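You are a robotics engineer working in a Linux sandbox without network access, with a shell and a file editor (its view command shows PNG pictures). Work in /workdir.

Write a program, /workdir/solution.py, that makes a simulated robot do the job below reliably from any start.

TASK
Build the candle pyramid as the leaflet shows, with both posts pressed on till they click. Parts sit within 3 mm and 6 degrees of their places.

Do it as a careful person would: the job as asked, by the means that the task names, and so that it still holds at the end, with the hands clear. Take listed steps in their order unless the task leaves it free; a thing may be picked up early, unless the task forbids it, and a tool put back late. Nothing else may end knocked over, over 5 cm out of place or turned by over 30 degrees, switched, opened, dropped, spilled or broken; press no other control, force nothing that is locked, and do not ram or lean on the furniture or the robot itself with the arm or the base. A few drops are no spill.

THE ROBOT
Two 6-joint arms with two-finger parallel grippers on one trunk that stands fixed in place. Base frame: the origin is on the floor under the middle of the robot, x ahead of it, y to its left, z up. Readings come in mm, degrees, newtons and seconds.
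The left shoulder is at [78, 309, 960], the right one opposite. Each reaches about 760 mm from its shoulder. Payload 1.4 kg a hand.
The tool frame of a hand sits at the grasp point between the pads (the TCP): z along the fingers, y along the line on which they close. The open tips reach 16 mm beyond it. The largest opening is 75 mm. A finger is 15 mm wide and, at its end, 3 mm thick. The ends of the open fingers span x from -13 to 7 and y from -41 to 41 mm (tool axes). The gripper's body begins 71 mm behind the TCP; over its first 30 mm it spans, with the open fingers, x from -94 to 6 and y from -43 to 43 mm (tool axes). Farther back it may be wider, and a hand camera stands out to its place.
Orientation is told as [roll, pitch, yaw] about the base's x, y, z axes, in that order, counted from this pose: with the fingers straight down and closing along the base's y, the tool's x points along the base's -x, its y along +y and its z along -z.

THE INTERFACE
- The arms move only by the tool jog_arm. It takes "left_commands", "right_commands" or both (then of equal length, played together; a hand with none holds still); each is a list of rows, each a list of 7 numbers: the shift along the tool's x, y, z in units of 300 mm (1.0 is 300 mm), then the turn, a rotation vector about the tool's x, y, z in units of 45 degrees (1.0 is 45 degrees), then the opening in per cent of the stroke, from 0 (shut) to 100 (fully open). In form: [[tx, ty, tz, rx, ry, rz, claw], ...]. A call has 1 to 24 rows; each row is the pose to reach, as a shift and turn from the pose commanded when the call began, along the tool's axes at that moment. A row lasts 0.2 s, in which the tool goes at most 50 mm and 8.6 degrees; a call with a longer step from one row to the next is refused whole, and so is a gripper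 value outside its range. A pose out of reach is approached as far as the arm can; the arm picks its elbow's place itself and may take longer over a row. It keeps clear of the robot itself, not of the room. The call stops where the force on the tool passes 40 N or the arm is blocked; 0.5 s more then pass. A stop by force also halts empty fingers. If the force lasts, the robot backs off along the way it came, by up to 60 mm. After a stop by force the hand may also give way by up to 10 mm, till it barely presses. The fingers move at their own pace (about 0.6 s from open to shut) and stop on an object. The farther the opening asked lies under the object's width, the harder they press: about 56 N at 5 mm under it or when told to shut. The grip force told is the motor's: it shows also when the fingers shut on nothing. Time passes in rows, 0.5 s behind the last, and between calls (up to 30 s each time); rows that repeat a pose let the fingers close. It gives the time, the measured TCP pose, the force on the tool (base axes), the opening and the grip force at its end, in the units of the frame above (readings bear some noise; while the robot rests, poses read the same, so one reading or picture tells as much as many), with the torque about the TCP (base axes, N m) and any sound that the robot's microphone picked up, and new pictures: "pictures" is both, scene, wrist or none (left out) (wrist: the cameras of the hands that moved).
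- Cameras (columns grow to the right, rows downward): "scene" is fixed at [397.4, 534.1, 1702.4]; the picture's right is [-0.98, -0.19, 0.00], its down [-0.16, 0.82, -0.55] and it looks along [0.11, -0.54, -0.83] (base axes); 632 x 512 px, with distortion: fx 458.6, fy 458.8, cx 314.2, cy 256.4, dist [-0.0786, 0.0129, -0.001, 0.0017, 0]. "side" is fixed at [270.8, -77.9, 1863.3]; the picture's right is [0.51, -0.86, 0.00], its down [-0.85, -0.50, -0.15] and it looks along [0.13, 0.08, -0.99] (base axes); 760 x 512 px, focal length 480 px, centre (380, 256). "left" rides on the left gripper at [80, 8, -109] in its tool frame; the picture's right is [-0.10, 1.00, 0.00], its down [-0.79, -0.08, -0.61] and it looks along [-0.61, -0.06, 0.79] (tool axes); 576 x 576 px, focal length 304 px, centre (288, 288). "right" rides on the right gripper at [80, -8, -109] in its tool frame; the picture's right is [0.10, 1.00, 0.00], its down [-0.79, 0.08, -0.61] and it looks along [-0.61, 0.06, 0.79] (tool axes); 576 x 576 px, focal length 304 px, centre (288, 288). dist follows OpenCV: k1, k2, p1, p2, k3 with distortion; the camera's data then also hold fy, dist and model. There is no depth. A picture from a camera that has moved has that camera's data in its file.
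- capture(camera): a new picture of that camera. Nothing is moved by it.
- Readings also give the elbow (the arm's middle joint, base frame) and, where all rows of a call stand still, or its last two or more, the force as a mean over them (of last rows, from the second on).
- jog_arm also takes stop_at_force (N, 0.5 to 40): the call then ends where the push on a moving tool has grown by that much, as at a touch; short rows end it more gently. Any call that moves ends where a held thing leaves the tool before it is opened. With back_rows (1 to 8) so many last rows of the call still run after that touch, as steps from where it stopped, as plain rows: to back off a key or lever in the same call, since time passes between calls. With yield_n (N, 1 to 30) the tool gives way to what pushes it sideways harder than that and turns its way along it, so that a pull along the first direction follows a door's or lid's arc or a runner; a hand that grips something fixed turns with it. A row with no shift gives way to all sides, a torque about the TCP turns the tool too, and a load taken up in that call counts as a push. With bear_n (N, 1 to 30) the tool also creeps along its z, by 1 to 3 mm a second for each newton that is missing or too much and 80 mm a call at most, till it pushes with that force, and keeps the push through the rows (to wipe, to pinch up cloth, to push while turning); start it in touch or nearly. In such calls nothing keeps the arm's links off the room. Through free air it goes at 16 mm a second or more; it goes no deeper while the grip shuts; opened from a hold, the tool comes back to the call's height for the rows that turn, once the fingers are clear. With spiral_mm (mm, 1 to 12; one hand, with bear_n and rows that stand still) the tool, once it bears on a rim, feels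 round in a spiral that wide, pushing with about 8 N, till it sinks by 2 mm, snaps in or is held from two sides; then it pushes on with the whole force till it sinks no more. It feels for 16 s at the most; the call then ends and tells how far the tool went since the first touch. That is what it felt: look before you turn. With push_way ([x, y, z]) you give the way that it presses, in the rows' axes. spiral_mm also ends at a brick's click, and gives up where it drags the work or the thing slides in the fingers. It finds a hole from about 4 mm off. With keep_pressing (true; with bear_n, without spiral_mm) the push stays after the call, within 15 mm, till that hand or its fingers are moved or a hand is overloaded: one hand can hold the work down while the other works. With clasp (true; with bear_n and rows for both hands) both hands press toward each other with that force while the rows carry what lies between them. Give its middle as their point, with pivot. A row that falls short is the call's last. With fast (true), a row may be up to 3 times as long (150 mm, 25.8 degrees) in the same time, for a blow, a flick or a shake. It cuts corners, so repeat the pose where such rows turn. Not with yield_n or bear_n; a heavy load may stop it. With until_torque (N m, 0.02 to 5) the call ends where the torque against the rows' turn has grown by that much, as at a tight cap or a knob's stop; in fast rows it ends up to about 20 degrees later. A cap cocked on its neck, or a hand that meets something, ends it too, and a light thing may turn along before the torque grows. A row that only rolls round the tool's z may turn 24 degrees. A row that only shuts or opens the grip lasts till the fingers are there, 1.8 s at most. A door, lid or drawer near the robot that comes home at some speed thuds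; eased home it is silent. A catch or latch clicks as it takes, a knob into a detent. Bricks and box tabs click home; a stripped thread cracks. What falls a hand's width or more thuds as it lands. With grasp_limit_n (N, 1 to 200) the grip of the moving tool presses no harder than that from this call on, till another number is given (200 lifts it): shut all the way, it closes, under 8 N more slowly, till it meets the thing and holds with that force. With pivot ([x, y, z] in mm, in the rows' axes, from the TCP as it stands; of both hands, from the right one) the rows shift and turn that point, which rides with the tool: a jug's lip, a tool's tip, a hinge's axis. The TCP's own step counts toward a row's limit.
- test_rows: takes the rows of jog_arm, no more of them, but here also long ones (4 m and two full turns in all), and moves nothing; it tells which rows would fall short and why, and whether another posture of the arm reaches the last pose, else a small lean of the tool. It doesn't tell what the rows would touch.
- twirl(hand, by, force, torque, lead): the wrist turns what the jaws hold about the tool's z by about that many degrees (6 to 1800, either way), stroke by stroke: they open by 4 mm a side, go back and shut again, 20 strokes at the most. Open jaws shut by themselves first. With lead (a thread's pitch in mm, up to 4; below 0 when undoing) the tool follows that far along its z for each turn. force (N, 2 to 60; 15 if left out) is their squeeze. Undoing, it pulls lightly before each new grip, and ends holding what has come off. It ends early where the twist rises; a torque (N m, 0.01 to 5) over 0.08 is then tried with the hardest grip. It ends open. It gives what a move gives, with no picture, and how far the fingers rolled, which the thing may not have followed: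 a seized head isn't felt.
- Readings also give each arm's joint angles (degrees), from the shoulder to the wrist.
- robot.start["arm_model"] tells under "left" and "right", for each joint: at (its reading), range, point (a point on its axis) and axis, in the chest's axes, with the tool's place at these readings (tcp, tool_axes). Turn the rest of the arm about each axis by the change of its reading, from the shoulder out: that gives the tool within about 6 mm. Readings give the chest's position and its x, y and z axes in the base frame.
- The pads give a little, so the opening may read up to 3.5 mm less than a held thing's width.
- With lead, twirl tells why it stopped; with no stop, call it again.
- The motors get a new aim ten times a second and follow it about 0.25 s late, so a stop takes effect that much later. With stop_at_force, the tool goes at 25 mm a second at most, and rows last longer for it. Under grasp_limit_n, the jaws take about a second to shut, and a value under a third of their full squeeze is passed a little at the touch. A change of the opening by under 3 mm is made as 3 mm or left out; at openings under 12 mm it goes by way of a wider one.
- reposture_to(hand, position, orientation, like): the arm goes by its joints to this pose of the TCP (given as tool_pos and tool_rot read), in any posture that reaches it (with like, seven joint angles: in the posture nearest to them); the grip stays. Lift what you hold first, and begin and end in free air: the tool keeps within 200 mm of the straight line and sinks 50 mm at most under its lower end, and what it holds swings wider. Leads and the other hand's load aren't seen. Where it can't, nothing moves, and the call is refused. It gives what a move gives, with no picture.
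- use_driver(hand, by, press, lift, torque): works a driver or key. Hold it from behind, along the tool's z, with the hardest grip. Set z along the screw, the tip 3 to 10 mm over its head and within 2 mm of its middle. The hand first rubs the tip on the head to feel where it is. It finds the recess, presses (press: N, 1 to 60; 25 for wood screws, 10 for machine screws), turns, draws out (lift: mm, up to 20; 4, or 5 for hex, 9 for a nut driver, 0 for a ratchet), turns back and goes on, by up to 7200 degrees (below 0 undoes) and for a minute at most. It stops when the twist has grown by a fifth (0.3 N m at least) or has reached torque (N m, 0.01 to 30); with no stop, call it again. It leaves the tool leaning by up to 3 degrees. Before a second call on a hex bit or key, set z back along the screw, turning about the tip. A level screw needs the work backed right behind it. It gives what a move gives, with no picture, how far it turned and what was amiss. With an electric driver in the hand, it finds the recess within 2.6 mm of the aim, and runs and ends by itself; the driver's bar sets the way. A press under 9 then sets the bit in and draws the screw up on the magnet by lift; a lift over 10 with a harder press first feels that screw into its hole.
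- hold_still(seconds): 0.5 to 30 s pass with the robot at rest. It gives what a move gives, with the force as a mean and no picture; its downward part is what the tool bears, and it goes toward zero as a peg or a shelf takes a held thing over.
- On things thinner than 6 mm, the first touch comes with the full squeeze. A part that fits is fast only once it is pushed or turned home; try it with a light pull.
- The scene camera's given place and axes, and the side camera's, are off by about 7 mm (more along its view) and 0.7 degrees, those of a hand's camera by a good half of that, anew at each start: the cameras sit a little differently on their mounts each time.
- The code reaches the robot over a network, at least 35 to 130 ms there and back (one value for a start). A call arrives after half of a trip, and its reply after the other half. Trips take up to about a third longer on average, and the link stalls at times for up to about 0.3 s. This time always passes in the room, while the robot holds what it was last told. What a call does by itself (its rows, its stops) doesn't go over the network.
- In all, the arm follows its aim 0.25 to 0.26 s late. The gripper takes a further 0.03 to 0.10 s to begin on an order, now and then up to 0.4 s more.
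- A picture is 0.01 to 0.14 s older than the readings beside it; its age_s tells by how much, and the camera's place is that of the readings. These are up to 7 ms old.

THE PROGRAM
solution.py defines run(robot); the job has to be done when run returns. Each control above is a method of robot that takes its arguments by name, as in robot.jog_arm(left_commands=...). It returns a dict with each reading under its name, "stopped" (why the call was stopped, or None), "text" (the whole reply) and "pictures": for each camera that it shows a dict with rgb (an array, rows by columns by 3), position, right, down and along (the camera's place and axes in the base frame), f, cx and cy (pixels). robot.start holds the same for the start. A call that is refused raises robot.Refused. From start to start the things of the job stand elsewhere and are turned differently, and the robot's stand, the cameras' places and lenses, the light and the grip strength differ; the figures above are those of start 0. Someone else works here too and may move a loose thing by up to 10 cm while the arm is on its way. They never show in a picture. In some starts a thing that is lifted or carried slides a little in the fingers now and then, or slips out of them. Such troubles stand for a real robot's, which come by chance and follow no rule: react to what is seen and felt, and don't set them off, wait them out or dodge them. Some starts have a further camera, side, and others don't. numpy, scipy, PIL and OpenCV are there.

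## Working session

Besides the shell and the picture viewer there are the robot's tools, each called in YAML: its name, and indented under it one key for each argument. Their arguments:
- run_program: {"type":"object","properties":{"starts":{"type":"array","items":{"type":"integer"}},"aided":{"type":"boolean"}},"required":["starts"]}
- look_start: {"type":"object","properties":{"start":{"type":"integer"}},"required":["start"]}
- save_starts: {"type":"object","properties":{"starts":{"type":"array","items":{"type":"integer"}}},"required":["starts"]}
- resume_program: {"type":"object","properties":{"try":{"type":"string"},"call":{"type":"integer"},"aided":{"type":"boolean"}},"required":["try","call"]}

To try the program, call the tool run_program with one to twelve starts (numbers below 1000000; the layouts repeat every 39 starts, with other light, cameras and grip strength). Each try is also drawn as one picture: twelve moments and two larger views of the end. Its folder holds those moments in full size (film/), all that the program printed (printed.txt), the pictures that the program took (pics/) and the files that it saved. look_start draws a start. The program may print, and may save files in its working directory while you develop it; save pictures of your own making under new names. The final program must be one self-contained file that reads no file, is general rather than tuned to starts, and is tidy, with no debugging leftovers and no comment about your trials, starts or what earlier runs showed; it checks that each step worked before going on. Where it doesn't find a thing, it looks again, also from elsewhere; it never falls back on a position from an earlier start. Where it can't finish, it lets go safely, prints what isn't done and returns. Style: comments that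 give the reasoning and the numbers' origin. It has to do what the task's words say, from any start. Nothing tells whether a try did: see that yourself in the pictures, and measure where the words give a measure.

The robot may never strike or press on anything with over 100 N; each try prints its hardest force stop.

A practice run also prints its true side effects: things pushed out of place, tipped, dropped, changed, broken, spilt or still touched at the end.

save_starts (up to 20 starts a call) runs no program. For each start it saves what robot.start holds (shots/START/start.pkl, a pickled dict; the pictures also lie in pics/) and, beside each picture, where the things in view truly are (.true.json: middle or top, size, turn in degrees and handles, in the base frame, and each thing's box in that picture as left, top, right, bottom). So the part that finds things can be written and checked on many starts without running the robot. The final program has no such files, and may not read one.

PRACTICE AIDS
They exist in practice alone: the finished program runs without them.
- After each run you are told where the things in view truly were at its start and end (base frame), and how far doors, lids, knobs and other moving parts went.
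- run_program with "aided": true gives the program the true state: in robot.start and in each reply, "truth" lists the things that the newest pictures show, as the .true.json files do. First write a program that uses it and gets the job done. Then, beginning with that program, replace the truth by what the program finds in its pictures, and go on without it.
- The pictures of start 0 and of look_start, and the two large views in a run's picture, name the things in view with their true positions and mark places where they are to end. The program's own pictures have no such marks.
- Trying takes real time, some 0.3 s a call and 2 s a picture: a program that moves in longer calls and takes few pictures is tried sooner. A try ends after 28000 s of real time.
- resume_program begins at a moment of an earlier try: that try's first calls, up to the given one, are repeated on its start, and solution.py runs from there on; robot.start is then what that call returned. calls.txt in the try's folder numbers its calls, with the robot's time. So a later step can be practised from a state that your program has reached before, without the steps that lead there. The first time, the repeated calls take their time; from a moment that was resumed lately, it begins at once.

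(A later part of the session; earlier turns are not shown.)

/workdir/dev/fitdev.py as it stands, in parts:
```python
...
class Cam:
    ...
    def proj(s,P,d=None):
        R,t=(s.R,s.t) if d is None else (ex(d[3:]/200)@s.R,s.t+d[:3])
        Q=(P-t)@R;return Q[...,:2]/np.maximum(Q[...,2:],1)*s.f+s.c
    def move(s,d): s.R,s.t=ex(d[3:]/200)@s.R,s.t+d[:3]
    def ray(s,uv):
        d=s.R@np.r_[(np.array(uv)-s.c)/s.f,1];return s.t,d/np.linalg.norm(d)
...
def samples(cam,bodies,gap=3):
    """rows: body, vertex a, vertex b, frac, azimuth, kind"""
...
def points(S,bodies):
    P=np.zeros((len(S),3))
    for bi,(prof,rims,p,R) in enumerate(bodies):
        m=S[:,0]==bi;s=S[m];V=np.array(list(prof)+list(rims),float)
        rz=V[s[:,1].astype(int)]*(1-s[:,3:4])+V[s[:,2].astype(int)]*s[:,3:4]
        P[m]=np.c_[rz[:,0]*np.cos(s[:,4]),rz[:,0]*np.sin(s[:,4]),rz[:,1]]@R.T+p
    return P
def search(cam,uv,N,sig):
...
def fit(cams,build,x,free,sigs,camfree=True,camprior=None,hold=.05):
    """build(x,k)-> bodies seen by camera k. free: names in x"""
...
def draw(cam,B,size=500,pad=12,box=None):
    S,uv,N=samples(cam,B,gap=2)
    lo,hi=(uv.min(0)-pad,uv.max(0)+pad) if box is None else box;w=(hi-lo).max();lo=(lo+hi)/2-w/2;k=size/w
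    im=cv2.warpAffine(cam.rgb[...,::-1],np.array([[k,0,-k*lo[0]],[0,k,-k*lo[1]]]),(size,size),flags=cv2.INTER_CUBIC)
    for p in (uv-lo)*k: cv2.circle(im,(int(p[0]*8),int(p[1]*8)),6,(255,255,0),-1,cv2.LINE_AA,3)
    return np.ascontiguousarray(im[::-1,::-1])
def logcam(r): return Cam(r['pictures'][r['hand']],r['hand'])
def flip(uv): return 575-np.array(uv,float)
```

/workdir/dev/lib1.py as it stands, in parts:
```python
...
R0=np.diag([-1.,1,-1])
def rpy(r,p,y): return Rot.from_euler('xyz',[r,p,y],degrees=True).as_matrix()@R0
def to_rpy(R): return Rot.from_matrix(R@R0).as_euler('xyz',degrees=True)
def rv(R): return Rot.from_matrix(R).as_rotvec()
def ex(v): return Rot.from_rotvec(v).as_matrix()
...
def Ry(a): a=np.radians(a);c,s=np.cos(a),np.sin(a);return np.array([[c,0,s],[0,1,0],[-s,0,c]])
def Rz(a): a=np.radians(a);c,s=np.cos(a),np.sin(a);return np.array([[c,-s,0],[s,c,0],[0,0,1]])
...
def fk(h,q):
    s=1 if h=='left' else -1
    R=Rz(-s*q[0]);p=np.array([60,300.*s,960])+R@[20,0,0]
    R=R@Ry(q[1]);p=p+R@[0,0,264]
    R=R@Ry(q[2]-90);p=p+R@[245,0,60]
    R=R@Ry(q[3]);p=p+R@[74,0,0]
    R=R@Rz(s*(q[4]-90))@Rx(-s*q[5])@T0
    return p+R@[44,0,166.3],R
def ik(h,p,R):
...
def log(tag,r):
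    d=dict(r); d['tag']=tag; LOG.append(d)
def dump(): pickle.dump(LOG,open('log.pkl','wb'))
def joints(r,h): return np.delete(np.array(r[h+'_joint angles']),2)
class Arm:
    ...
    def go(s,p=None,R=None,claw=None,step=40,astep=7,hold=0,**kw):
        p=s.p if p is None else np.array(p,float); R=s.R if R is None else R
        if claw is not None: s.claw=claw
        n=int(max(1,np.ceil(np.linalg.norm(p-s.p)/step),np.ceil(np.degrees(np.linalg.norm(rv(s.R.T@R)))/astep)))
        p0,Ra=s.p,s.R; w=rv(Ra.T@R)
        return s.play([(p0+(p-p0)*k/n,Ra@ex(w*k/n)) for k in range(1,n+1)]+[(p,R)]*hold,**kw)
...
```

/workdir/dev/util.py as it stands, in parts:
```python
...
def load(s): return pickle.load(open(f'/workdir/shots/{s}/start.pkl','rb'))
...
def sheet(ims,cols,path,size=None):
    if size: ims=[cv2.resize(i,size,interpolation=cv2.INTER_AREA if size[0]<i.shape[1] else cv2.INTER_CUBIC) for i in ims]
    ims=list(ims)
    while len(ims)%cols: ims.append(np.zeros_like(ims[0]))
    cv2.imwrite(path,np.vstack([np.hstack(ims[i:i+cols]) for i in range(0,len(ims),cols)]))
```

View /workdir/v/a.png

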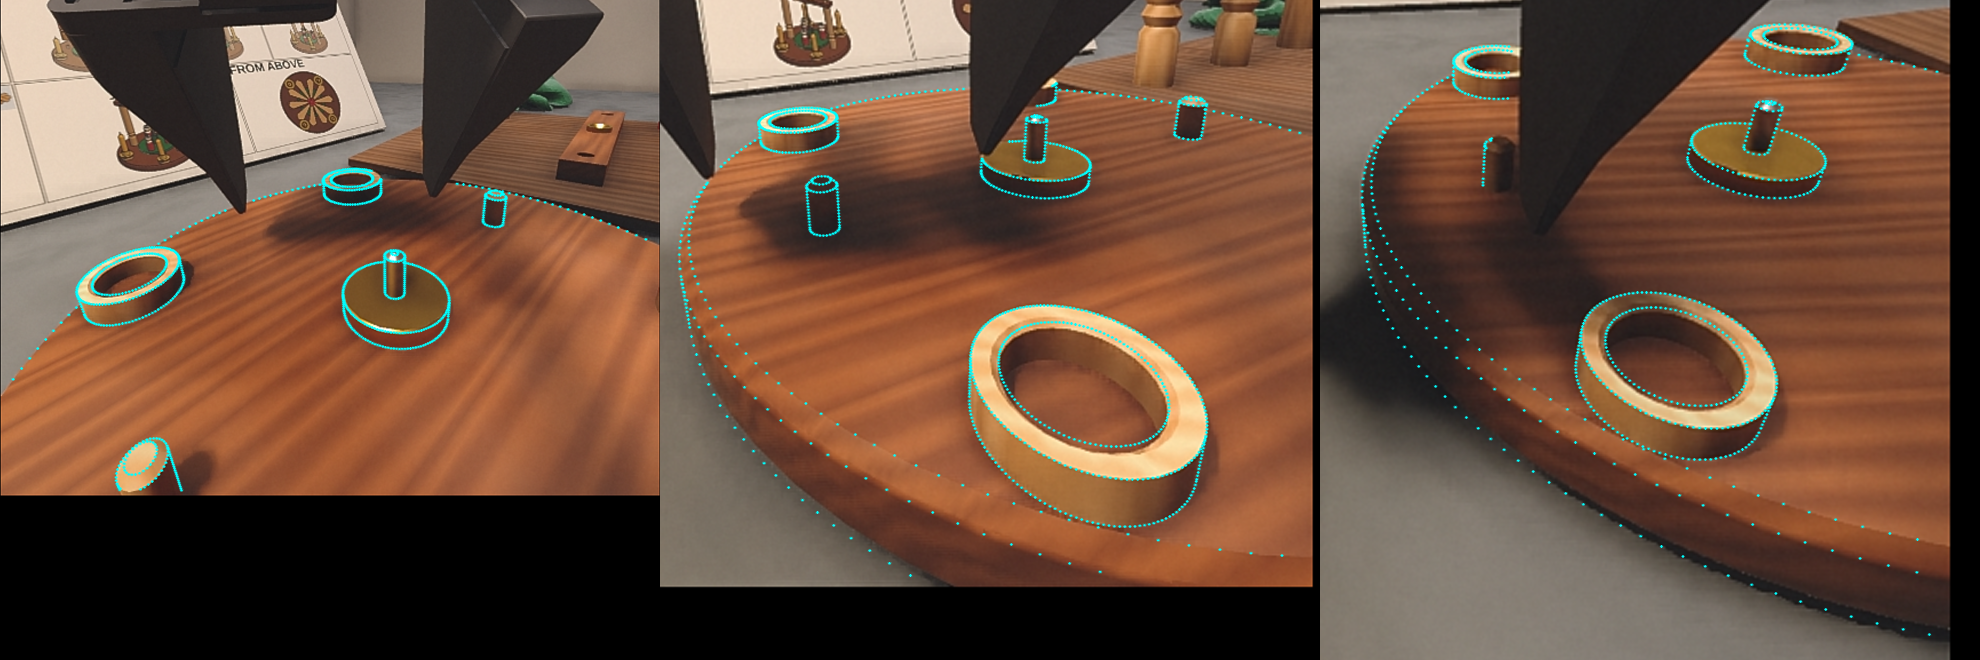

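```bash
cd /workdir/dev; cat > t3.py <<'E'
from fitdev import *
np.set_printoptions(precision=2)
def base(pb,Rb,full=True):
    B=[([(108,6),(108,18.7),(105,22)],[],pb,Rb)]
    for s,t in((1,1),(1,-1),(-1,1),(-1,-1)): B.append(([(15.55,22),(15.55,30)],[],pb+Rb@[s*70,t*55,0],Rb))
    for s in(1,-1): B.append(([(4,22),(4,34.5),(2.5,36)],[],pb+Rb@[0,s*70,0],Rb))
    B.append(([(15.7,22),(15.7,27.5),(2.9,27.5),(2.9,40.4),(1.3,42)],[],pb,Rb))
    return B
def score(c,B):
    S,uv,N=samples(c,B);off,w=search(c,uv,N,1.);return (w*(abs(off)<.7)).mean()
def locate(c,B):
    S,uv,N=samples(c,B);g=c.img
    gx,gy=cv2.Sobel(g,-1,1,0)/8,cv2.Sobel(g,-1,0,1)/8
    A=cv2.GaussianBlur(np.dstack([(gx*gx).sum(2),(gx*gy).sum(2),(gy*gy).sum(2)]),(0,0),1.5)*(1-c.mask[...,None])
    m=S[:,0]>0;uv,N=uv[m][::2],N[m][::2];best=[]
    sh=np.array([(a,b) for a in range(-45,46,3) for b in range(-45,46,3)])
    cen=uv.mean(0)
    for ang in (-5,-2.5,0,2.5,5):
      for sc in (.94,1,1.06):
        U=(uv-cen)@Rz(ang)[:2,:2].T*sc+cen
        X=np.clip((U[None]+sh[:,None]).round().astype(int),0,575);a=A[X[...,1],X[...,0]]
        e=a[...,0]*N[:,0]**2+2*a[...,1]*N[:,0]*N[:,1]+a[...,2]*N[:,1]**2
        e=np.maximum(2*e-a[...,0]-a[...,2],0);e=(e/(e+.1)).mean(1);j=e.argmax();best.append((e[j],ang,sc,j))
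    e,ang,sc,j=max(best);P=points(S,B)[m][::2];U=(uv-cen)@Rz(ang)[:2,:2].T*sc+cen+sh[j]
    c.move(least_squares(lambda d:np.r_[(c.proj(P,d)-U).ravel()/10,d*.1],np.zeros(6)).x)
    fit([c],lambda x,k:B,{},[],[5,4,3,2,1.5,1,1,1])
    return score(c,B)
if __name__=='__main__':
  L=pickle.load(open('../runs/007_start6/log.pkl','rb'))
  B=base(np.array([460,-40,740.]),np.eye(3));out=[]
  for i in list(range(13,57))+list(range(59,71)):
    r=L[i];h=r['hand'];c=logcam(r);s=locate(c,B)
    Rt=rpy(*r[h+'_tool_rot']);pt=np.array(r[h+'_tool_pos']);dR=c.R@c.R0.T
    ptrue=c.t+dR@(pt-c.t0);q=joints(r,h);qt=ik(h,ptrue,dR@Rt)
    print(i,r['tag'],h[0],f'{s:.2f}','dTCP',ptrue-pt,'dR',np.degrees(rv(dR)),'q',q,'dq',None if qt is None else qt-q)
    out.append((i,h,q,r['qc'],c.R,c.t,c.R0,c.t0,pt,Rt,s))
  pickle.dump(out,open('cal6.pkl','wb'))
E
python3 t3.py
```

```text
13 base r 0.82 dTCP [  6.22 -10.46  -0.28] dR [-2.04  4.37 -2.51] q [32.2 29.7 71.1 63.4 88.9 -2.8] dq [-1.87  5.47 -8.72  8.06 -0.35  0.75]
14 base r 0.86 dTCP [  5.85 -11.59  -2.23] dR [-1.85  4.18 -2.48] q [32.6 38.6 74.4 46.5 89.  -2.2] dq [-1.81  4.7  -7.93  7.87 -0.39  0.88]
15 base r 0.84 dTCP [  6.03 -11.72  -1.99] dR [-1.91  4.2  -2.51] q [32.6 42.1 80.2 37.  89.  -2.1] dq [-1.76  4.17 -7.54  7.86 -0.33  0.84]
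16 base r 0.77 dTCP [ 3.35 -8.91 -5.8 ] dR [-1.25  4.77 -2.42] q [26.3 41.8 85.1 25.4 86.2 -6.9] dq [-1.35  4.14 -7.26  7.8  -0.34  1.37]
17 base r 0.81 dTCP [  7.61 -12.88  -3.09] dR [-2.62  3.74 -2.37] q [40.9 41.8 82.1 36.8 91.5  5.2] dq [-1.97  3.81 -6.55  7.26 -0.23  0.49]
18 base r 0.84 dTCP [ 6.36 -9.03  0.17] dR [-2.47  3.47 -2.42] q [33.3 41.4 82.7 51.3 90.5 -1.2] dq [-1.55  4.41 -7.2   7.14  0.25  0.77]
19 base r 0.87 dTCP [  2.35 -11.68   0.18] dR [-2.76  4.11 -2.73] q [ 35.1  45.5  67.   59.4  83.5 -43.4] dq [-1.38  4.78 -8.36  8.33  0.04  1.31]
20 base r 0.85 dTCP [ 0.55 -9.55 -4.25] dR [-2.68  4.7  -2.21] q [ 34.8  42.1  77.7  41.1  76.4 -33.3] dq [-1.1   4.14 -7.    7.84 -0.11  1.18]
21 base r 0.84 dTCP [  7.13 -11.39  -3.66] dR [-1.79  3.63 -2.  ] q [ 34.2  35.6  88.9  34.8 102.7  30.5] dq [-1.88  3.69 -6.04  6.4  -0.35  0.31]
22 base r 0.80 dTCP [  7.03 -12.97  -4.95] dR [-1.79  3.95 -2.2 ] q [ 30.1  27.5 102.   27.9  95.5  45.3] dq [-2.07  3.51 -5.26  6.16 -0.28  0.34]
23 base r 0.83 dTCP [  6.06 -11.61  -5.  ] dR [-1.68  4.43 -2.44] q [32.5 27.1 78.4 43.8 89.6 -1.3] dq [-1.83  4.44 -6.97  7.17 -0.51  0.89]
24 base r 0.85 dTCP [  6.   -11.64  -3.34] dR [-1.8   4.23 -2.53] q [32.8 36.2 86.6 31.8 89.5 -1.6] dq [-1.82  3.88 -6.77  7.43 -0.4   1.  ]
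25 j0 1 r 0.85 dTCP [  6.21 -12.02  -3.19] dR [-1.86  4.19 -2.5 ] q [33.1 36.2 86.5 31.7 89.5 -1.5] dq [-1.8   3.91 -6.74  7.46 -0.36  0.86]
26 j0 2 r 0.84 dTCP [  6.24 -12.16  -3.49] dR [-1.86  4.21 -2.53] q [33.5 36.3 86.5 31.7 89.5 -1.5] dq [-1.85  3.78 -6.65  7.41 -0.4   0.86]
27 j0 3 r 0.83 dTCP [  6.26 -12.3   -3.42] dR [-1.94  4.15 -2.59] q [33.9 36.3 86.5 31.7 89.5 -1.6] dq [-1.79  3.75 -6.54  7.32 -0.34  0.97]
28 j0 2 r 0.83 dTCP [  5.77 -11.42  -3.35] dR [-1.93  4.18 -2.49] q [33.8 36.3 86.5 31.7 89.5 -1.6] dq [-1.63  3.77 -6.6   7.37 -0.24  1.02]
29 j0 1 r 0.83 dTCP [ 4.75 -9.65 -3.54] dR [-1.92  4.2  -2.25] q [33.6 36.3 86.6 31.7 89.5 -1.6] dq [-1.43  3.82 -6.66  7.3  -0.26  1.  ]
30 j0 0 r 0.84 dTCP [ 4.65 -9.29 -3.53] dR [-1.87  4.23 -2.2 ] q [33.2 36.3 86.6 31.5 89.4 -1.7] dq [-1.42  3.86 -6.7   7.31 -0.35  0.98]
31 j0 -1 r 0.83 dTCP [ 4.51 -9.16 -3.46] dR [-1.82  4.22 -2.18] q [32.8 36.3 86.6 31.4 89.5 -1.7] dq [-1.37  3.74 -6.49  7.28 -0.34  1.  ]
32 j0 0 r 0.84 dTCP [ 4.99 -9.93 -3.46] dR [-1.84  4.22 -2.29] q [32.9 36.3 86.6 31.4 89.4 -1.7] dq [-1.47  3.9  -6.73  7.46 -0.23  1.01]
33 j4 1 r 0.83 dTCP [ 4.72 -9.52 -3.57] dR [-1.72  4.27 -2.21] q [32.9 36.3 86.6 31.5 89.6 -1.7] dq [-1.51  3.86 -6.63  7.28 -0.49  0.95]
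34 j4 2 r 0.85 dTCP [ 4.66 -9.09 -3.47] dR [-1.67  4.25 -2.16] q [32.9 36.3 86.6 31.5 90.3 -1.7] dq [-1.49  3.85 -6.65  7.36 -0.53  0.93]
35 j4 3 r 0.85 dTCP [ 4.65 -9.56 -3.69] dR [-1.64  4.23 -2.2 ] q [33.  36.3 86.6 31.6 91.5 -1.7] dq [-1.59  3.83 -6.54  7.13 -0.53  0.98]
36 j4 2 r 0.85 dTCP [ 4.93 -9.96 -3.61] dR [-1.74  4.18 -2.25] q [33.  36.3 86.6 31.5 91.4 -1.7] dq [-1.58  3.85 -6.54  7.23 -0.4   0.98]
37 j4 1 r 0.83 dTCP [  5.07 -10.13  -3.86] dR [-1.83  4.19 -2.29] q [33.  36.3 86.6 31.5 90.8 -1.7] dq [-1.6   3.91 -6.57  7.25 -0.33  0.97]
38 j4 0 r 0.83 dTCP [ 4.63 -9.83 -3.43] dR [-1.89  4.22 -2.27] q [32.9 36.3 86.7 31.4 89.5 -1.7] dq [-1.48  3.83 -6.62  7.36 -0.31  0.96]
39 j4 -1 r 0.86 dTCP [  5.22 -10.51  -3.63] dR [-1.91  4.25 -2.33] q [33.  36.3 86.7 31.4 88.9 -1.7] dq [-1.59  3.89 -6.68  7.4  -0.28  1.01]
40 j4 0 r 0.85 dTCP [  5.02 -10.15  -3.69] dR [-1.81  4.31 -2.28] q [33.  36.3 86.7 31.4 89.  -1.7] dq [-1.59  3.89 -6.64  7.36 -0.41  1.02]
41 j3 1 r 0.84 dTCP [  5.68 -10.72  -3.51] dR [-1.74  4.26 -2.33] q [33.1 36.4 86.7 31.5 89.  -1.7] dq [-1.72  3.8  -6.66  7.28 -0.47  0.96]
42 j3 2 r 0.84 dTCP [  5.45 -10.27  -3.62] dR [-1.75  4.24 -2.32] q [33.  36.4 86.8 31.6 89.  -1.7] dq [-1.6   3.88 -6.78  7.33 -0.55  0.95]
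43 j3 3 r 0.85 dTCP [  5.73 -10.37  -3.14] dR [-1.85  4.22 -2.36] q [33.1 36.4 86.8 32.9 88.9 -1.6] dq [-1.68  3.89 -6.73  7.4  -0.42  0.84]
44 j3 2 r 0.86 dTCP [  5.54 -10.25  -3.11] dR [-1.85  4.24 -2.32] q [33.  36.4 86.8 32.9 88.9 -1.6] dq [-1.59  3.87 -6.68  7.39 -0.4   0.89]
45 j3 1 r 0.86 dTCP [  5.16 -10.31  -3.34] dR [-1.83  4.3  -2.31] q [33.  36.4 86.8 32.5 89.  -1.7] dq [-1.65  3.84 -6.59  7.36 -0.48  0.95]
46 j3 0 r 0.84 dTCP [ 4.95 -9.88 -3.63] dR [-1.83  4.28 -2.27] q [33.  36.4 86.9 31.7 88.9 -1.7] dq [-1.58  3.89 -6.74  7.35 -0.37  0.99]
47 j3 -1 r 0.85 dTCP [ 4.85 -9.86 -3.84] dR [-1.81  4.3  -2.27] q [33.  36.4 86.9 31.  89.  -1.7] dq [-1.54  3.85 -6.65  7.4  -0.39  1.05]
48 j3 0 r 0.85 dTCP [  5.2  -10.34  -4.  ] dR [-1.77  4.31 -2.31] q [33.  36.4 86.9 31.1 89.  -1.7] dq [-1.58  3.87 -6.64  7.25 -0.47  0.97]
49 j1 1 r 0.85 dTCP [  5.2  -10.06  -3.53] dR [-1.77  4.26 -2.3 ] q [33.  36.4 86.9 31.  89.  -1.7] dq [-1.59  3.91 -6.73  7.48 -0.45  0.95]
50 j1 2 r 0.85 dTCP [ 5.09 -9.7  -3.21] dR [-1.79  4.24 -2.24] q [32.9 37.  87.  31.  88.9 -1.7] dq [-1.54  3.78 -6.73  7.38 -0.41  0.91]
51 j1 3 r 0.83 dTCP [ 5.13 -9.73 -2.94] dR [-1.82  4.25 -2.25] q [32.9 37.  87.1 30.9 88.9 -1.7] dq [-1.52  3.9  -6.92  7.58 -0.39  0.92]
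52 j1 2 r 0.85 dTCP [  5.4  -10.01  -3.1 ] dR [-1.81  4.26 -2.28] q [33.  37.  87.1 31.  88.9 -1.7] dq [-1.64  3.9  -6.89  7.45 -0.4   0.95]
53 j1 1 r 0.85 dTCP [  5.45 -10.23  -3.63] dR [-1.81  4.32 -2.31] q [33.  37.  87.1 31.  89.  -1.7] dq [-1.62  3.95 -6.97  7.53 -0.45  0.91]
54 j1 0 r 0.85 dTCP [ 5.18 -9.89 -4.06] dR [-1.81  4.33 -2.26] q [33.  36.9 87.  31.  88.9 -1.7] dq [-1.63  4.01 -6.75  7.47 -0.43  0.95]
55 j1 -1 r 0.85 dTCP [  5.45 -10.43  -4.34] dR [-1.76  4.37 -2.33] q [33.1 36.9 87.  31.1 89.  -1.7] dq [-1.71  4.02 -6.77  7.39 -0.5   0.97]
56 j1 0 r 0.85 dTCP [ 5.09 -9.78 -4.16] dR [-1.81  4.34 -2.25] q [32.9 36.9 87.  31.  88.9 -1.7] dq [-1.55  4.05 -6.82  7.51 -0.45  0.92]
59 base l 0.72 dTCP [ 0.79  7.59 -4.19] dR [0.61 1.69 1.67] q [40.9 44.7 46.2 73.3 91.3  5.2] dq [-1.04  0.74 -0.37  1.38 -0.48  0.77]
60 base l 0.73 dTCP [-0.24  6.93 -5.21] dR [0.57 1.75 1.5 ] q [40.7 52.3 50.3 56.8 91.4  5.3] dq [-0.74  0.78 -0.6   1.49 -0.42  0.89]
61 base l 0.74 dTCP [ 0.17  7.33 -5.05] dR [0.58 1.79 1.47] q [40.8 54.2 58.  47.  91.4  5.3] dq [-0.84  1.07 -1.13  1.85 -0.44  0.86]
62 base l 0.71 dTCP [ 0.87  9.4  -7.2 ] dR [0.39 2.07 1.73] q [34.4 51.  68.7 31.9 90.2  0. ] dq [-1.11  1.22 -1.1   1.81 -0.46  0.93]
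63 base l 0.73 dTCP [ 0.88  8.57 -5.86] dR [0.68 1.62 1.42] q [47.8 54.6 56.1 49.  93.8 11.3] dq [-0.94  0.51 -0.01  1.06 -0.6   0.64]
64 base l 0.72 dTCP [ 1.17  8.36 -3.94] dR [0.85 1.33 1.91] q [40.9 52.9 62.2 60.4 90.9  6.5] dq [-1.04  0.75 -0.37  1.16 -0.23  0.86]
65 base l 0.70 dTCP [ 2.93  9.93 -3.89] dR [1.32 1.54 2.04] q [ 42.5  64.3  31.7  74.9  84.7 -36. ] dq [-1.04  3.25 -5.4   4.21  0.02  0.92]
66 base l 0.70 dTCP [ 0.56  7.46 -6.97] dR [1.38 1.96 1.44] q [ 42.2  54.4  55.7  48.9  79.  -26.4] dq [-0.71  1.83 -2.21  2.6  -0.02  0.75]
67 base l 0.72 dTCP [-0.93  6.7  -6.43] dR [0.14 1.44 1.24] q [ 41.9  47.4  69.   44.8 105.5  38. ] dq [-0.75  0.47  0.46  0.52 -0.7   0.72]
68 base l 0.74 dTCP [-1.22  6.57 -6.71] dR [0.26 1.44 1.3 ] q [38.9 36.8 87.7 33.7 98.7 53.7] dq [-0.68  0.51  0.41  0.43 -0.4   0.86]
69 base l 0.75 dTCP [ 1.15  8.56 -6.43] dR [0.39 1.81 1.66] q [40.7 39.3 58.8 51.2 93.2  5.6] dq [-1.05  0.51  0.09  1.05 -0.36  1.04]
70 base l 0.72 dTCP [ 1.51  9.16 -5.54] dR [0.6  1.74 1.7 ] q [40.7 47.2 67.3 40.4 92.9  5.6] dq [-1.06  0.76 -0.59  1.55 -0.3   0.88]
```

```bash
cd /workdir/dev; cat > t4.py <<'E'
from fitdev import *
np.set_printoptions(precision=2)
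D=pickle.load(open('cal6.pkl','rb'))
def lever(h,q):
    s=1 if h=='left' else -1
    a2,a3,a4=np.radians([q[1],q[1]+q[2]-90,q[1]+q[2]-90+q[3]])
    w=np.cos(a4)*(74+70*np.cos(np.radians(q[4]-90)));f=245*np.cos(a3)+60*np.sin(a3);u=264*np.sin(a2)
    return np.array([0,(1.6*u+1.25*f+w)/800,(1.25*f+w)/400,w/150,np.sin(a4)*np.sin(np.radians(q[4]-90))*-.5,0])
def model(h,d,x,sag):
    i,_,q,qc,R,t,R0,t0,pt,Rt,s=d
    q=ik(h,pt,Rt)
    p,Rm=fk(h,q+x[:6]+lever(h,q)*x[12:18]*sag)
    mt,mR=Rt.T@(t0-pt)+x[6:9],ex(np.radians(x[9:12]))@Rt.T@R0
    return p+Rm@mt,Rm@mR
cal={}
for h in('right','left'):
  d=[a for a in D if a[1]==h and not 24<a[0]<57]
  for sag in(0,1):
    def res(x,pr=True):
        o=[]
        for a in d:
            t,R=model(h,a,x,sag);w=rv(a[4]@R.T);o.append(np.r_[a[5]-t+np.cross(w,a[8]-t),np.degrees(w)*4])
        return np.r_[np.ravel(o),x/([4]*6+[3]*3+[.3]*3+[1]*6)] if pr else np.array(o)/[1,1,1,4,4,4]
    r=least_squares(res,np.zeros(18));print(h,sag,r.x[:6],r.x[6:9],r.x[9:12],r.x[12:]);print('  rms',res(r.x,0).std(0))
  print(res(r.x,0));cal[h]=r.x
pickle.dump(cal,open('cal6x.pkl','wb'))
E
python3 t4.py
```

```text
right 0 [-1.43  3.33 -4.68  5.9   0.27  1.09] [-5.49 -1.47 -2.24] [-0.46  0.04  0.04] [0. 0. 0. 0. 0. 0.]
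  rms [1.31 1.28 1.26 0.13 0.2  0.17]
right 1 [-1.43  4.45 -4.96  5.8   0.37  1.09] [-5.25 -1.32 -1.97] [-0.57  0.03  0.04] [-0.   -1.44  0.19  0.61 -0.15  0.  ]
  rms [1.27 1.29 0.93 0.15 0.16 0.17]
[[ 1.96 -0.12  0.06  0.02  0.15 -0.03]
 [ 1.1   0.01  0.53  0.12 -0.01 -0.04]
 [ 0.84 -0.27  1.64  0.04  0.02 -0.06]
 [-0.94  3.05 -0.18  0.21  0.2  -0.06]
 [ 0.34 -2.21  0.23 -0.14  0.    0.09]
 [ 0.62 -0.03  0.16 -0.28 -0.4   0.15]
 [ 0.97 -1.85  1.55 -0.11 -0.03 -0.23]
 [-3.23  0.52 -0.86 -0.14  0.27  0.17]
 [ 0.26  1.29 -0.63  0.11 -0.01  0.39]
 [-0.71  0.05 -1.23 -0.07  0.08  0.24]
 [ 0.83 -0.21 -1.36  0.23 -0.01 -0.11]
 [ 0.15 -0.61  0.72  0.14 -0.05 -0.14]]
left 0 [-0.53  1.08 -0.97  1.34  0.09  1.16] [ 1.12  3.23 -0.77] [ 0.3   0.35 -0.07] [0. 0. 0. 0. 0. 0.]
  rms [0.83 0.89 0.67 0.11 0.09 0.2 ]
left 1 [-0.53  1.4  -1.07  1.34  0.14  1.16] [ 1.17  3.24 -0.2 ] [ 0.35  0.3  -0.07] [ 0.   -0.38 -0.01  0.5   0.59  0.  ]
  rms [0.79 0.89 0.61 0.1  0.07 0.2 ]
[[ 0.2  -0.18  0.59 -0.09  0.02  0.01]
 [-0.73 -1.53  0.48 -0.05  0.01 -0.11]
 [-0.26 -1.24  0.73 -0.05  0.05 -0.14]
 [ 0.92  0.82 -0.49 -0.01  0.11  0.2 ]
 [-0.3   0.13 -0.11 -0.06  0.01 -0.19]
 [ 0.93  0.59 -0.3   0.05 -0.12  0.16]
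 [ 1.13  1.34  0.84  0.1   0.01  0.33]
 [-1.71 -0.93 -0.96  0.23  0.11 -0.15]
 [-0.27 -0.75 -0.8  -0.09  0.06 -0.3 ]
 [-0.38  0.36 -0.65  0.06 -0.01 -0.23]
 [ 0.08  0.68  0.12 -0.12 -0.1   0.18]
 [ 0.86  0.9   0.55  0.05 -0.07  0.14]]
```

```bash
cd /workdir/dev; cat > t5.py <<'E'
from fitdev import *
import sys
np.set_printoptions(precision=2)
cal=pickle.load(open('cal6x.pkl','rb'))
def lever(h,q):
    a2,a3,a4=np.radians([q[1],q[1]+q[2]-90,q[1]+q[2]-90+q[3]])
    w=np.cos(a4)*(74+70*np.cos(np.radians(q[4]-90)));f=245*np.cos(a3)+60*np.sin(a3);u=264*np.sin(a2)
    return np.array([0,(1.6*u+1.25*f+w)/800,(1.25*f+w)/400,w/150,np.sin(a4)*np.sin(np.radians(q[4]-90))*-.5,0])
L6=pickle.load(open('../runs/007_start6/log.pkl','rb'));L13=pickle.load(open('../runs/006_start13/log.pkl','rb'))
def c6(i):
    r=L6[i];h=r['hand'];c=logcam(r);x=cal[h];Rt=rpy(*r[h+'_tool_rot']);pt=np.array(r[h+'_tool_pos']);q=ik(h,pt,Rt)
    p,Rm=fk(h,q+x[:6]+lever(h,q)*x[12:18]);c.t=p+Rm@(Rt.T@(c.t0-pt)+x[6:9]);c.R=Rm@ex(np.radians(x[9:12]))@Rt.T@c.R0
    return c
def aim(c,P,uv):
    "turn the camera so that P shows at the clicked (flipped) pixel"
    a=c.ray(flip(uv))[1];b=np.array(P,float)-c.t;b/=np.linalg.norm(b);c.R=ex(np.cross(a,b))@c.R;return c
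I=np.eye(3)
def show(x): print({a:round(float(v),2) for a,v in x.items()})
if __name__=='__main__':
    f=lambda r:np.ascontiguousarray(r['pictures'][r['hand']]['rgb'][::-1,::-1,::-1])
    sheet([f(L6[i])[200:] for i in (74,75,77,78,84,85,89,90,20)],3,'../v/a.png')
E
python3 t5.py
```

```text
(no output)
```

View /workdir/v/a.png

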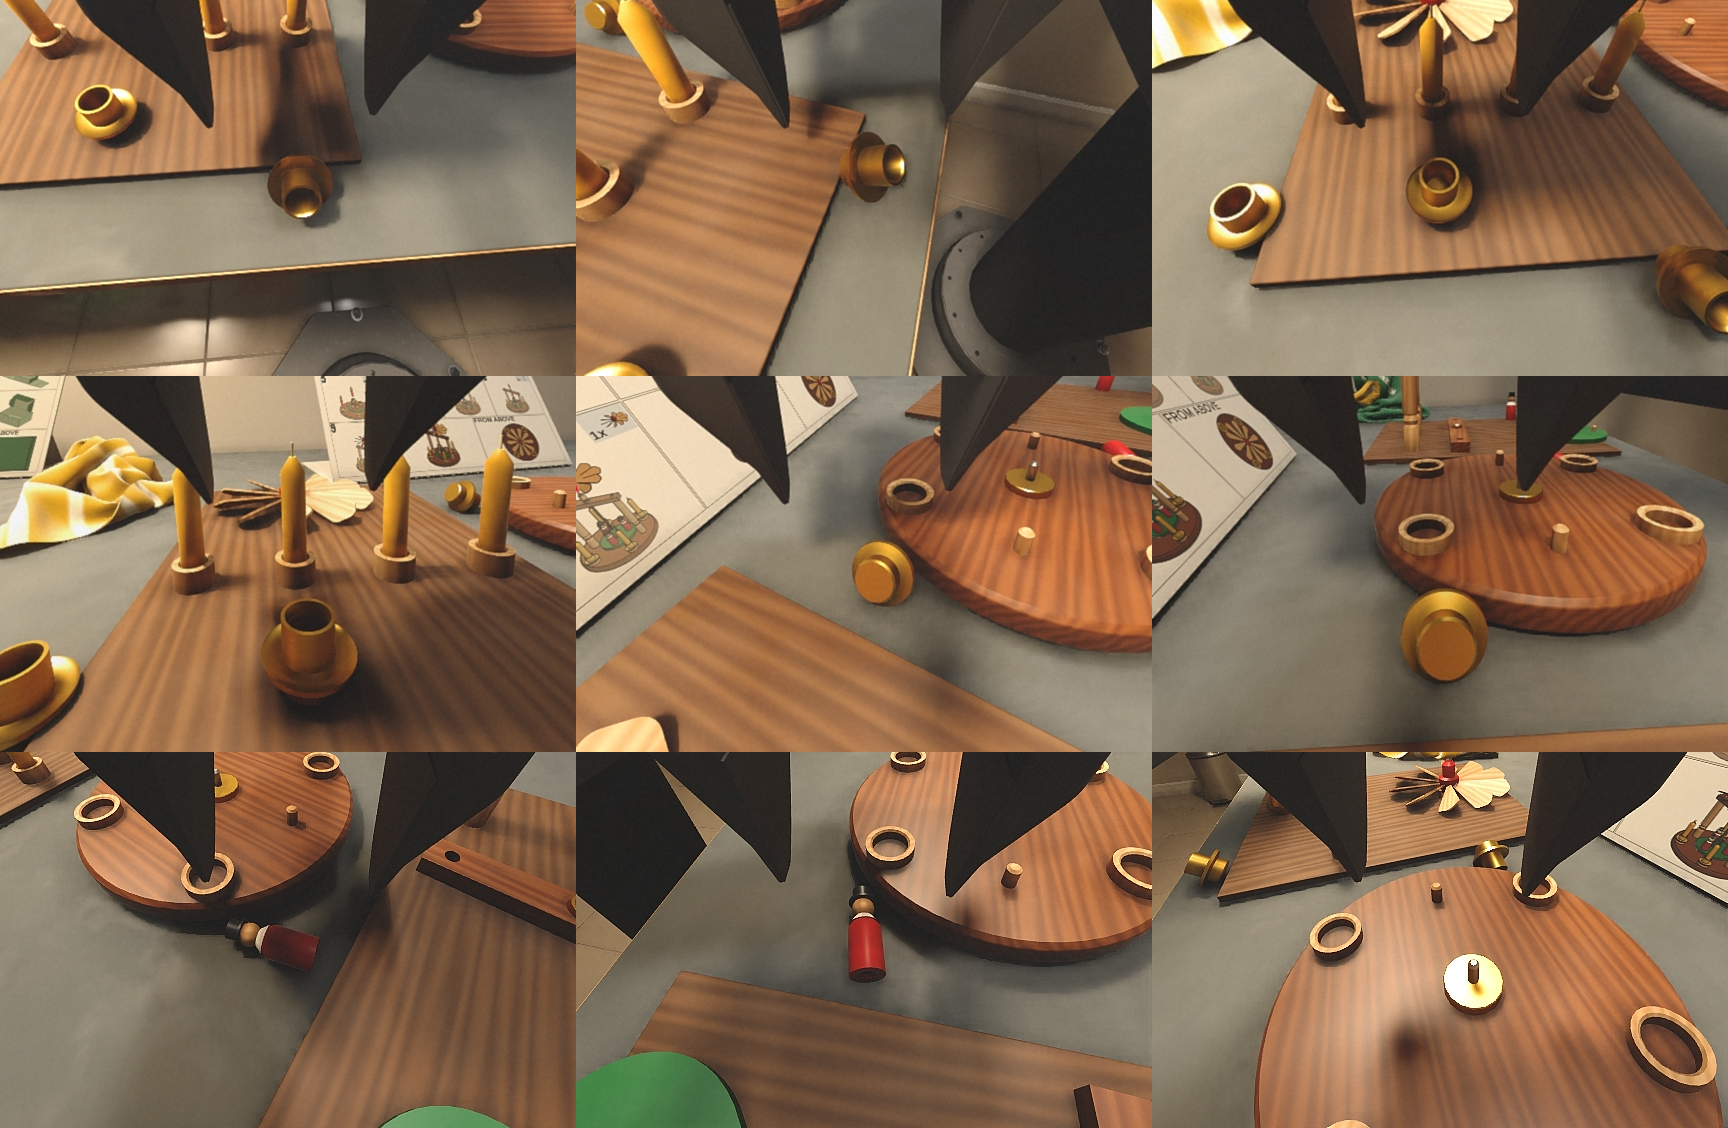

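```bash
cd /workdir/dev; cat > t6.py <<'E'
from t5 import *
from t3 import base,locate
out=[]
def axisR(a):
    a=np.array(a,float);a/=np.linalg.norm(a);v=np.cross([0,0,1],a);n=np.linalg.norm(v)
    return ex(v/n*np.arccos(a[2])) if n>1e-9 else I
def run(name,cams,prof,x,poses,fixed=(),sigs=[4,3,3,2,2,1.5,1.5,1,1,1],nd=3):
    def build(x,k): return [(*b[:2],poses[k][0]+poses[k][1]@np.array(b[2] if len(b)>2 else [0,0,0.]),poses[k][1]) for b in prof(x)]
    fit(cams,build,x,[],[5,4,3,2,2],hold=.3)
    x,st=fit(cams,build,x,[k for k in x if k not in fixed],sigs,hold=.3);print(name,st);show(x)
    for k,c in enumerate(cams[:nd]): out.append(draw(c,build(x,k),400))
    return x
def up(*p): return (np.array(p,float),I)
def lie(c,h,tilt,az):
    a=Rz(az)@Ry(tilt)@[0,0,1];return (np.array(c,float)-a*h/2,axisR(a))
def mid(P,h): return P[0]+P[1][:,2]*h/2
# cup
P=[up(325,255,749),lie((275,143,756),27,54,199),lie((523,72,755),27,115,-72),up(325,255,749),up(325,255,749),up(213,50,740),up(388,111,749),lie((523,72,755),27,115,-72)]
cams=[aim(c6(78),mid(P[0],27),(309,476)),aim(c6(75),mid(P[1],27),(293,366)),aim(c6(85),mid(P[2],27),(292,459)),aim(c6(77),mid(P[3],27),(288,389)),aim(c6(74),mid(P[4],27),(106,313)),aim(logcam(L13[11]),mid(P[5],27),(308,390)),aim(logcam(L13[9]),mid(P[6],27),(58,405)),aim(c6(84),mid(P[7],27),(308,397))]
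run('cup',cams,lambda x:[([(x['rf']-x['c'],0),(x['rf'],x['c']),(x['rf'],x['z1']),(17,x['z2']),(17,x['z3']),(x['rs'],x['z4']),(x['rs'],x['h'])],[(x['ri'],x['h'])])],dict(rf=10,c=1.2,z1=9,z2=11.5,z3=13,z4=13.2,rs=10,h=27,ri=8.3),P,nd=5)
# singer
P=[lie((382,-145,749.5),52,90,105),up(231,-346,749),lie((382,-145,749.5),52,90,105),up(266,-400,749),up(324,-398,749),up(324,-398,749)]
cams=[aim(c6(89),mid(P[0],52),(275,392)),aim(logcam(L13[26]),mid(P[1],52),(155,495)),aim(c6(90),mid(P[2],52),(290,384)),aim(logcam(L13[26]),mid(P[3],52),(314,420)),aim(logcam(L13[29]),mid(P[4],52),(497,420)),aim(logcam(L13[8]),mid(P[5],52),(553,255))]
run('singer',cams,lambda x:[([(x['r'],0),(x['r1'],x['z1']),(x['r2'],x['z2']),(x['r3'],x['z3']),(x['r4'],x['z4']-1),(x['rb'],x['z4']-1),(x['rb'],x['z4']),(x['rh'],x['z4']),(x['rh'],52)],[])],dict(r=9.5,r1=9.5,z1=28,r2=5,z2=34,r3=6.7,z3=39,r4=5.5,z4=45,rb=8.7,rh=6),P,nd=3)
# candle
P=[up(395,255,749),up(311,132,749),up(395,195,749),up(395,195,749)]
cams=[aim(c6(78),P[0][0]+[0,0,10],(295,386)),aim(logcam(L13[10]),P[1][0]+[0,0,10],(134,413)),aim(c6(78),P[2][0]+[0,0,10],(394,380)),aim(c6(75),P[2][0]+[0,0,10],(106,298))]
run('candle',cams,lambda x:[([(x['ro'],0),(x['ro'],x['zo']),(7,x['zo']),(7,x['z1']),(x['r2'],x['z2']),(.5,x['z2']),(.5,x['z3'])],[])],dict(ro=11.5,zo=11,z1=60,r2=2,z2=69,z3=75),P,nd=2)
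sheet(out,5,'../v/a.png')
E
python3 t6.py
```

```text
cup [0.13, 0.83, 0.48, 0.15, 0.37, 0.19, 0.2, 0.56]
{'rf': 10.89, 'c': -0.32, 'z1': 7.71, 'z2': 9.31, 'z3': 11.15, 'z4': 10.07, 'rs': 9.56, 'h': 24.85, 'ri': 8.08}
singer [0.26, 0.3, 0.28, 0.23, 0.33, 0.28]
{'r': 9.72, 'r1': 8.78, 'z1': 28.83, 'r2': 5.14, 'z2': 33.57, 'r3': 8.03, 'z3': 42.74, 'r4': 4.1, 'z4': 44.6, 'rb': 8.52, 'rh': 5.97}
candle [0.22, 0.18, 0.14, 0.97]
{'ro': 12.07, 'zo': 13.9, 'z1': 65.87, 'r2': 5.13, 'z2': 69.78, 'z3': 74.71}
```

View /workdir/v/a.png

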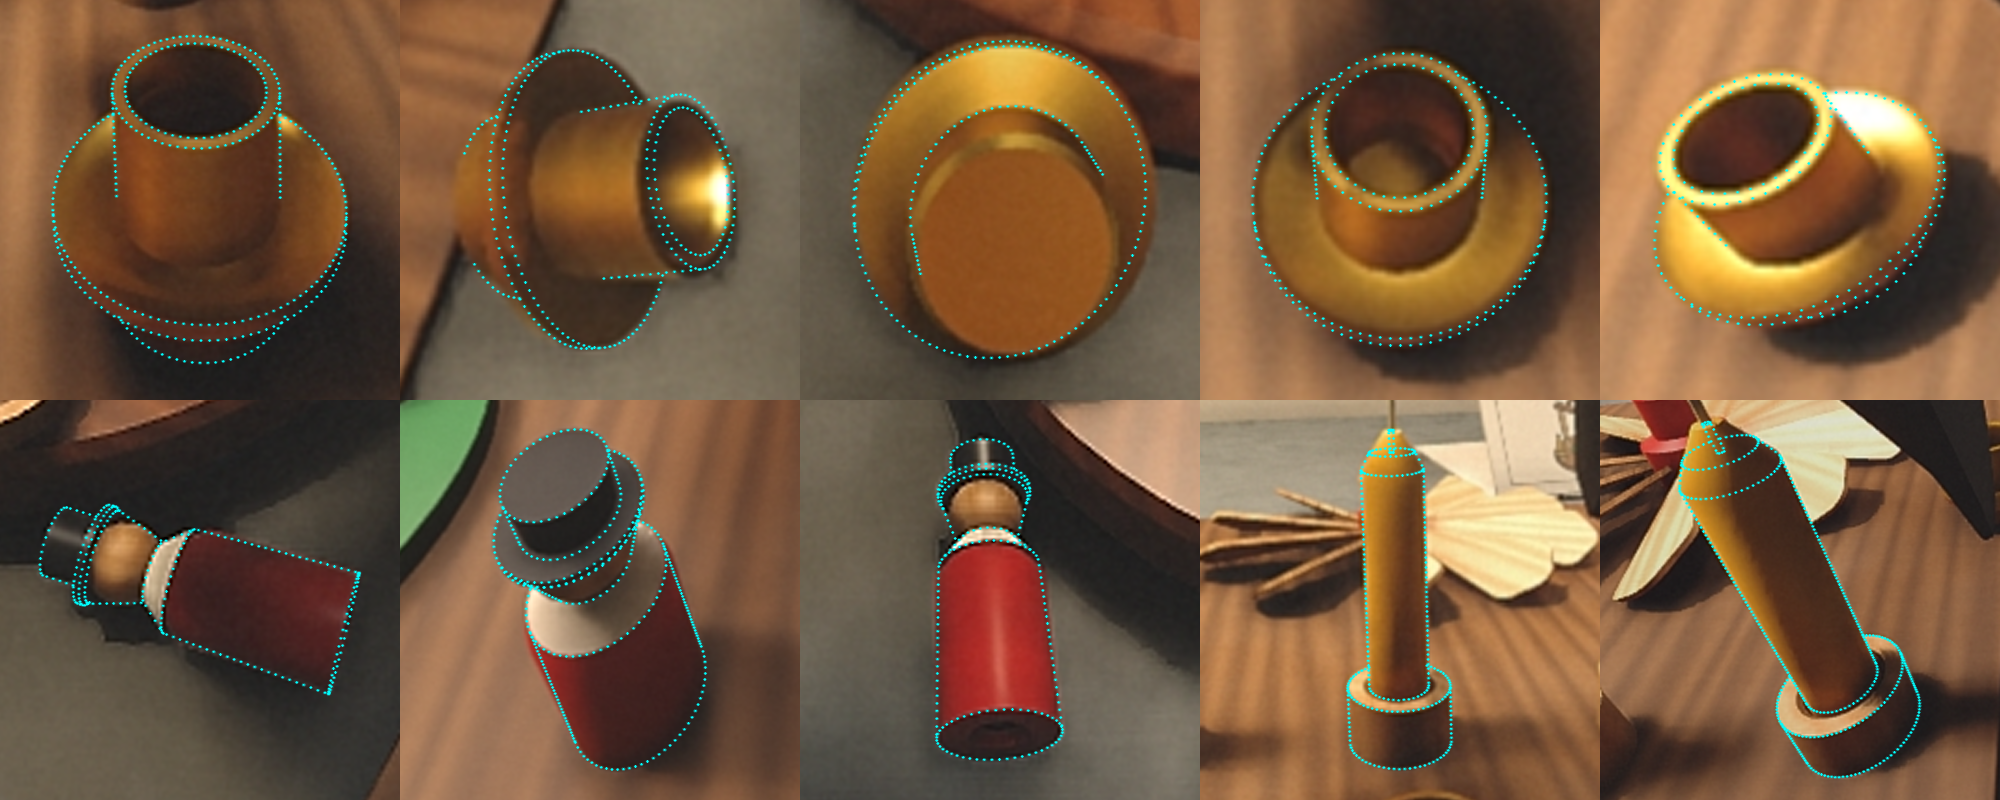

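```bash
cd /workdir/dev
python3 - <<'E'
from fitdev import *
np.set_printoptions(precision=2)
def jac(h,q):
    p,R=fk(h,q);J=[]
    for i in range(6):
        a,b=fk(h,q+np.eye(6)[i]*.01);J.append(np.r_[(a-p)/1000,rv(b@R.T)]/np.radians(.01))
    return np.array(J).T
for f in ('005_start0','007_start6'):
  L=pickle.load(open(f'../runs/{f}/log.pkl','rb'))
  for h in('left','right'):
    E=[];T=[]
    for r in L[1:]:
        if r['hand']!=h: continue
        q=joints(r,h);e=q-r['qc']
        if abs(e[3:]).max()>1.4: continue
        E.append(np.radians(e));T.append(jac(h,q).T@np.r_[r[h+'_force'],r[h+'_ft_torque']])
    E=np.array(E);T=np.array(T)
    print(f,h,len(E),[tuple(np.polyfit(E[:,j],T[:,j],1).round(1).tolist())+(round(float(np.corrcoef(E[:,j],T[:,j])[0,1]),2),) for j in range(6)])
r=L[30];print(ik('right',r['right_tool_pos'],rpy(*r['right_tool_rot']))-joints(r,'right'))
E
cd ..; cat dev/lib1.py > solution.py; cat >> solution.py <<'E'
def run(robot):
    L,R=Arm(robot,'left'),Arm(robot,'right')
    def probe(A,p0,R0_,p1,tag):
        A.go(p0,R0_,quiet=True)
        n=24;rows=[[*map(float,A.R.T@((np.array(p1)-A.p)*k/n)/300),0,0,0,float(A.claw)] for k in range(1,n+1)]
        r=robot.test_rows(**{A.h+'_commands':rows})
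        print(tag,p0,to_rpy(R0_),p1,A.claw,'|',r['text'][:230].replace('\n',' / '))
        return r
    R.go([350,-350,1000],rpy(0,-20,0),quiet=True)
    L.go([330,150,950],rpy(0,0,0),quiet=True)
    def probe2(A,p0,R1,p1):
        P=[np.array(p0)+(np.array(p1)-np.array(p0))*k/23 for k in range(24)]
        rows=[[*map(float,A.R.T@(a-A.p)/300),*map(float,np.degrees(rv(A.R.T@R1))/45),float(A.claw)] for a in P]
        r=robot.test_rows(**{A.h+'_commands':rows})
        print(p0,to_rpy(R1),p1,A.claw,'|',r['text'][:200].replace('\n',' / '))
        return r
    for z in (720,760,800,850,900): r=probe2(L,[292,100,z],rpy(0,0,0),[200,100,z])
    print(r.keys(),r['text'])
    for z in (720,760,800,850): probe2(L,[242,100,z],rpy(0,0,-90),[150,100,z])
    probe2(L,[242,100,760],rpy(0,0,-60),[150,100,760])
    probe2(L,[332,100,760],rpy(0,-30,0),[240,100,760])
    for x in (180,200,230):
        probe2(L,[x,550,760],rpy(0,0,0),[x,320,760])
        probe2(L,[x,550,760],rpy(0,0,90),[x,320,760])
    probe2(L,[252,356,760],rpy(0,0,-90),[160,356,760])
    probe2(L,[252,356,760],rpy(0,0,90),[160,356,760])
    probe2(L,[252,250,760],rpy(0,0,-90),[160,250,760])
    probe2(L,[252,250,760],rpy(0,0,90),[160,250,760])
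    probe2(L,[350,-50,1000],rpy(0,-20,0),[350,-326,1000])
    L.go(claw=40,hold=4,quiet=True)
    probe2(L,[242,100,760],rpy(0,0,-90),[150,100,760])
    probe2(L,[252,250,760],rpy(0,0,-90),[160,250,760])
    probe2(L,[252,250,760],rpy(15,0,-90),[160,250,760])
    probe2(L,[252,250,760],rpy(-15,0,-90),[160,250,760])
E
```

```text
005_start0 left 52 [(37.1, 0.0, 0.84), (-48.8, 0.2, -0.96), (142.2, -0.7, 0.96), (87.7, 0.2, 0.96), (-9.4, -0.0, -0.84), (9.3, 0.0, 0.93)]
005_start0 right 50 [(37.7, -0.0, 0.79), (-48.8, 0.3, -0.94), (129.6, -0.2, 0.97), (91.8, 0.1, 0.95), (-8.7, 0.0, -0.81), (8.8, 0.0, 0.93)]
007_start6 left 22 [(33.3, 0.1, 0.39), (-39.4, 0.2, -0.62), (119.4, 0.1, 0.81), (-61.0, 0.5, -0.47), (2.3, -0.0, 0.15), (8.7, 0.1, 0.48)]
007_start6 right 54 [(49.4, -0.0, 0.63), (-0.1, -0.3, -0.0), (105.4, 0.3, 0.79), (-18.3, 0.2, -0.22), (3.9, -0.0, 0.19), (9.2, -0.0, 0.49)]
[ 0.02 -0.02  0.02 -0.09 -0.01  0.01]
```

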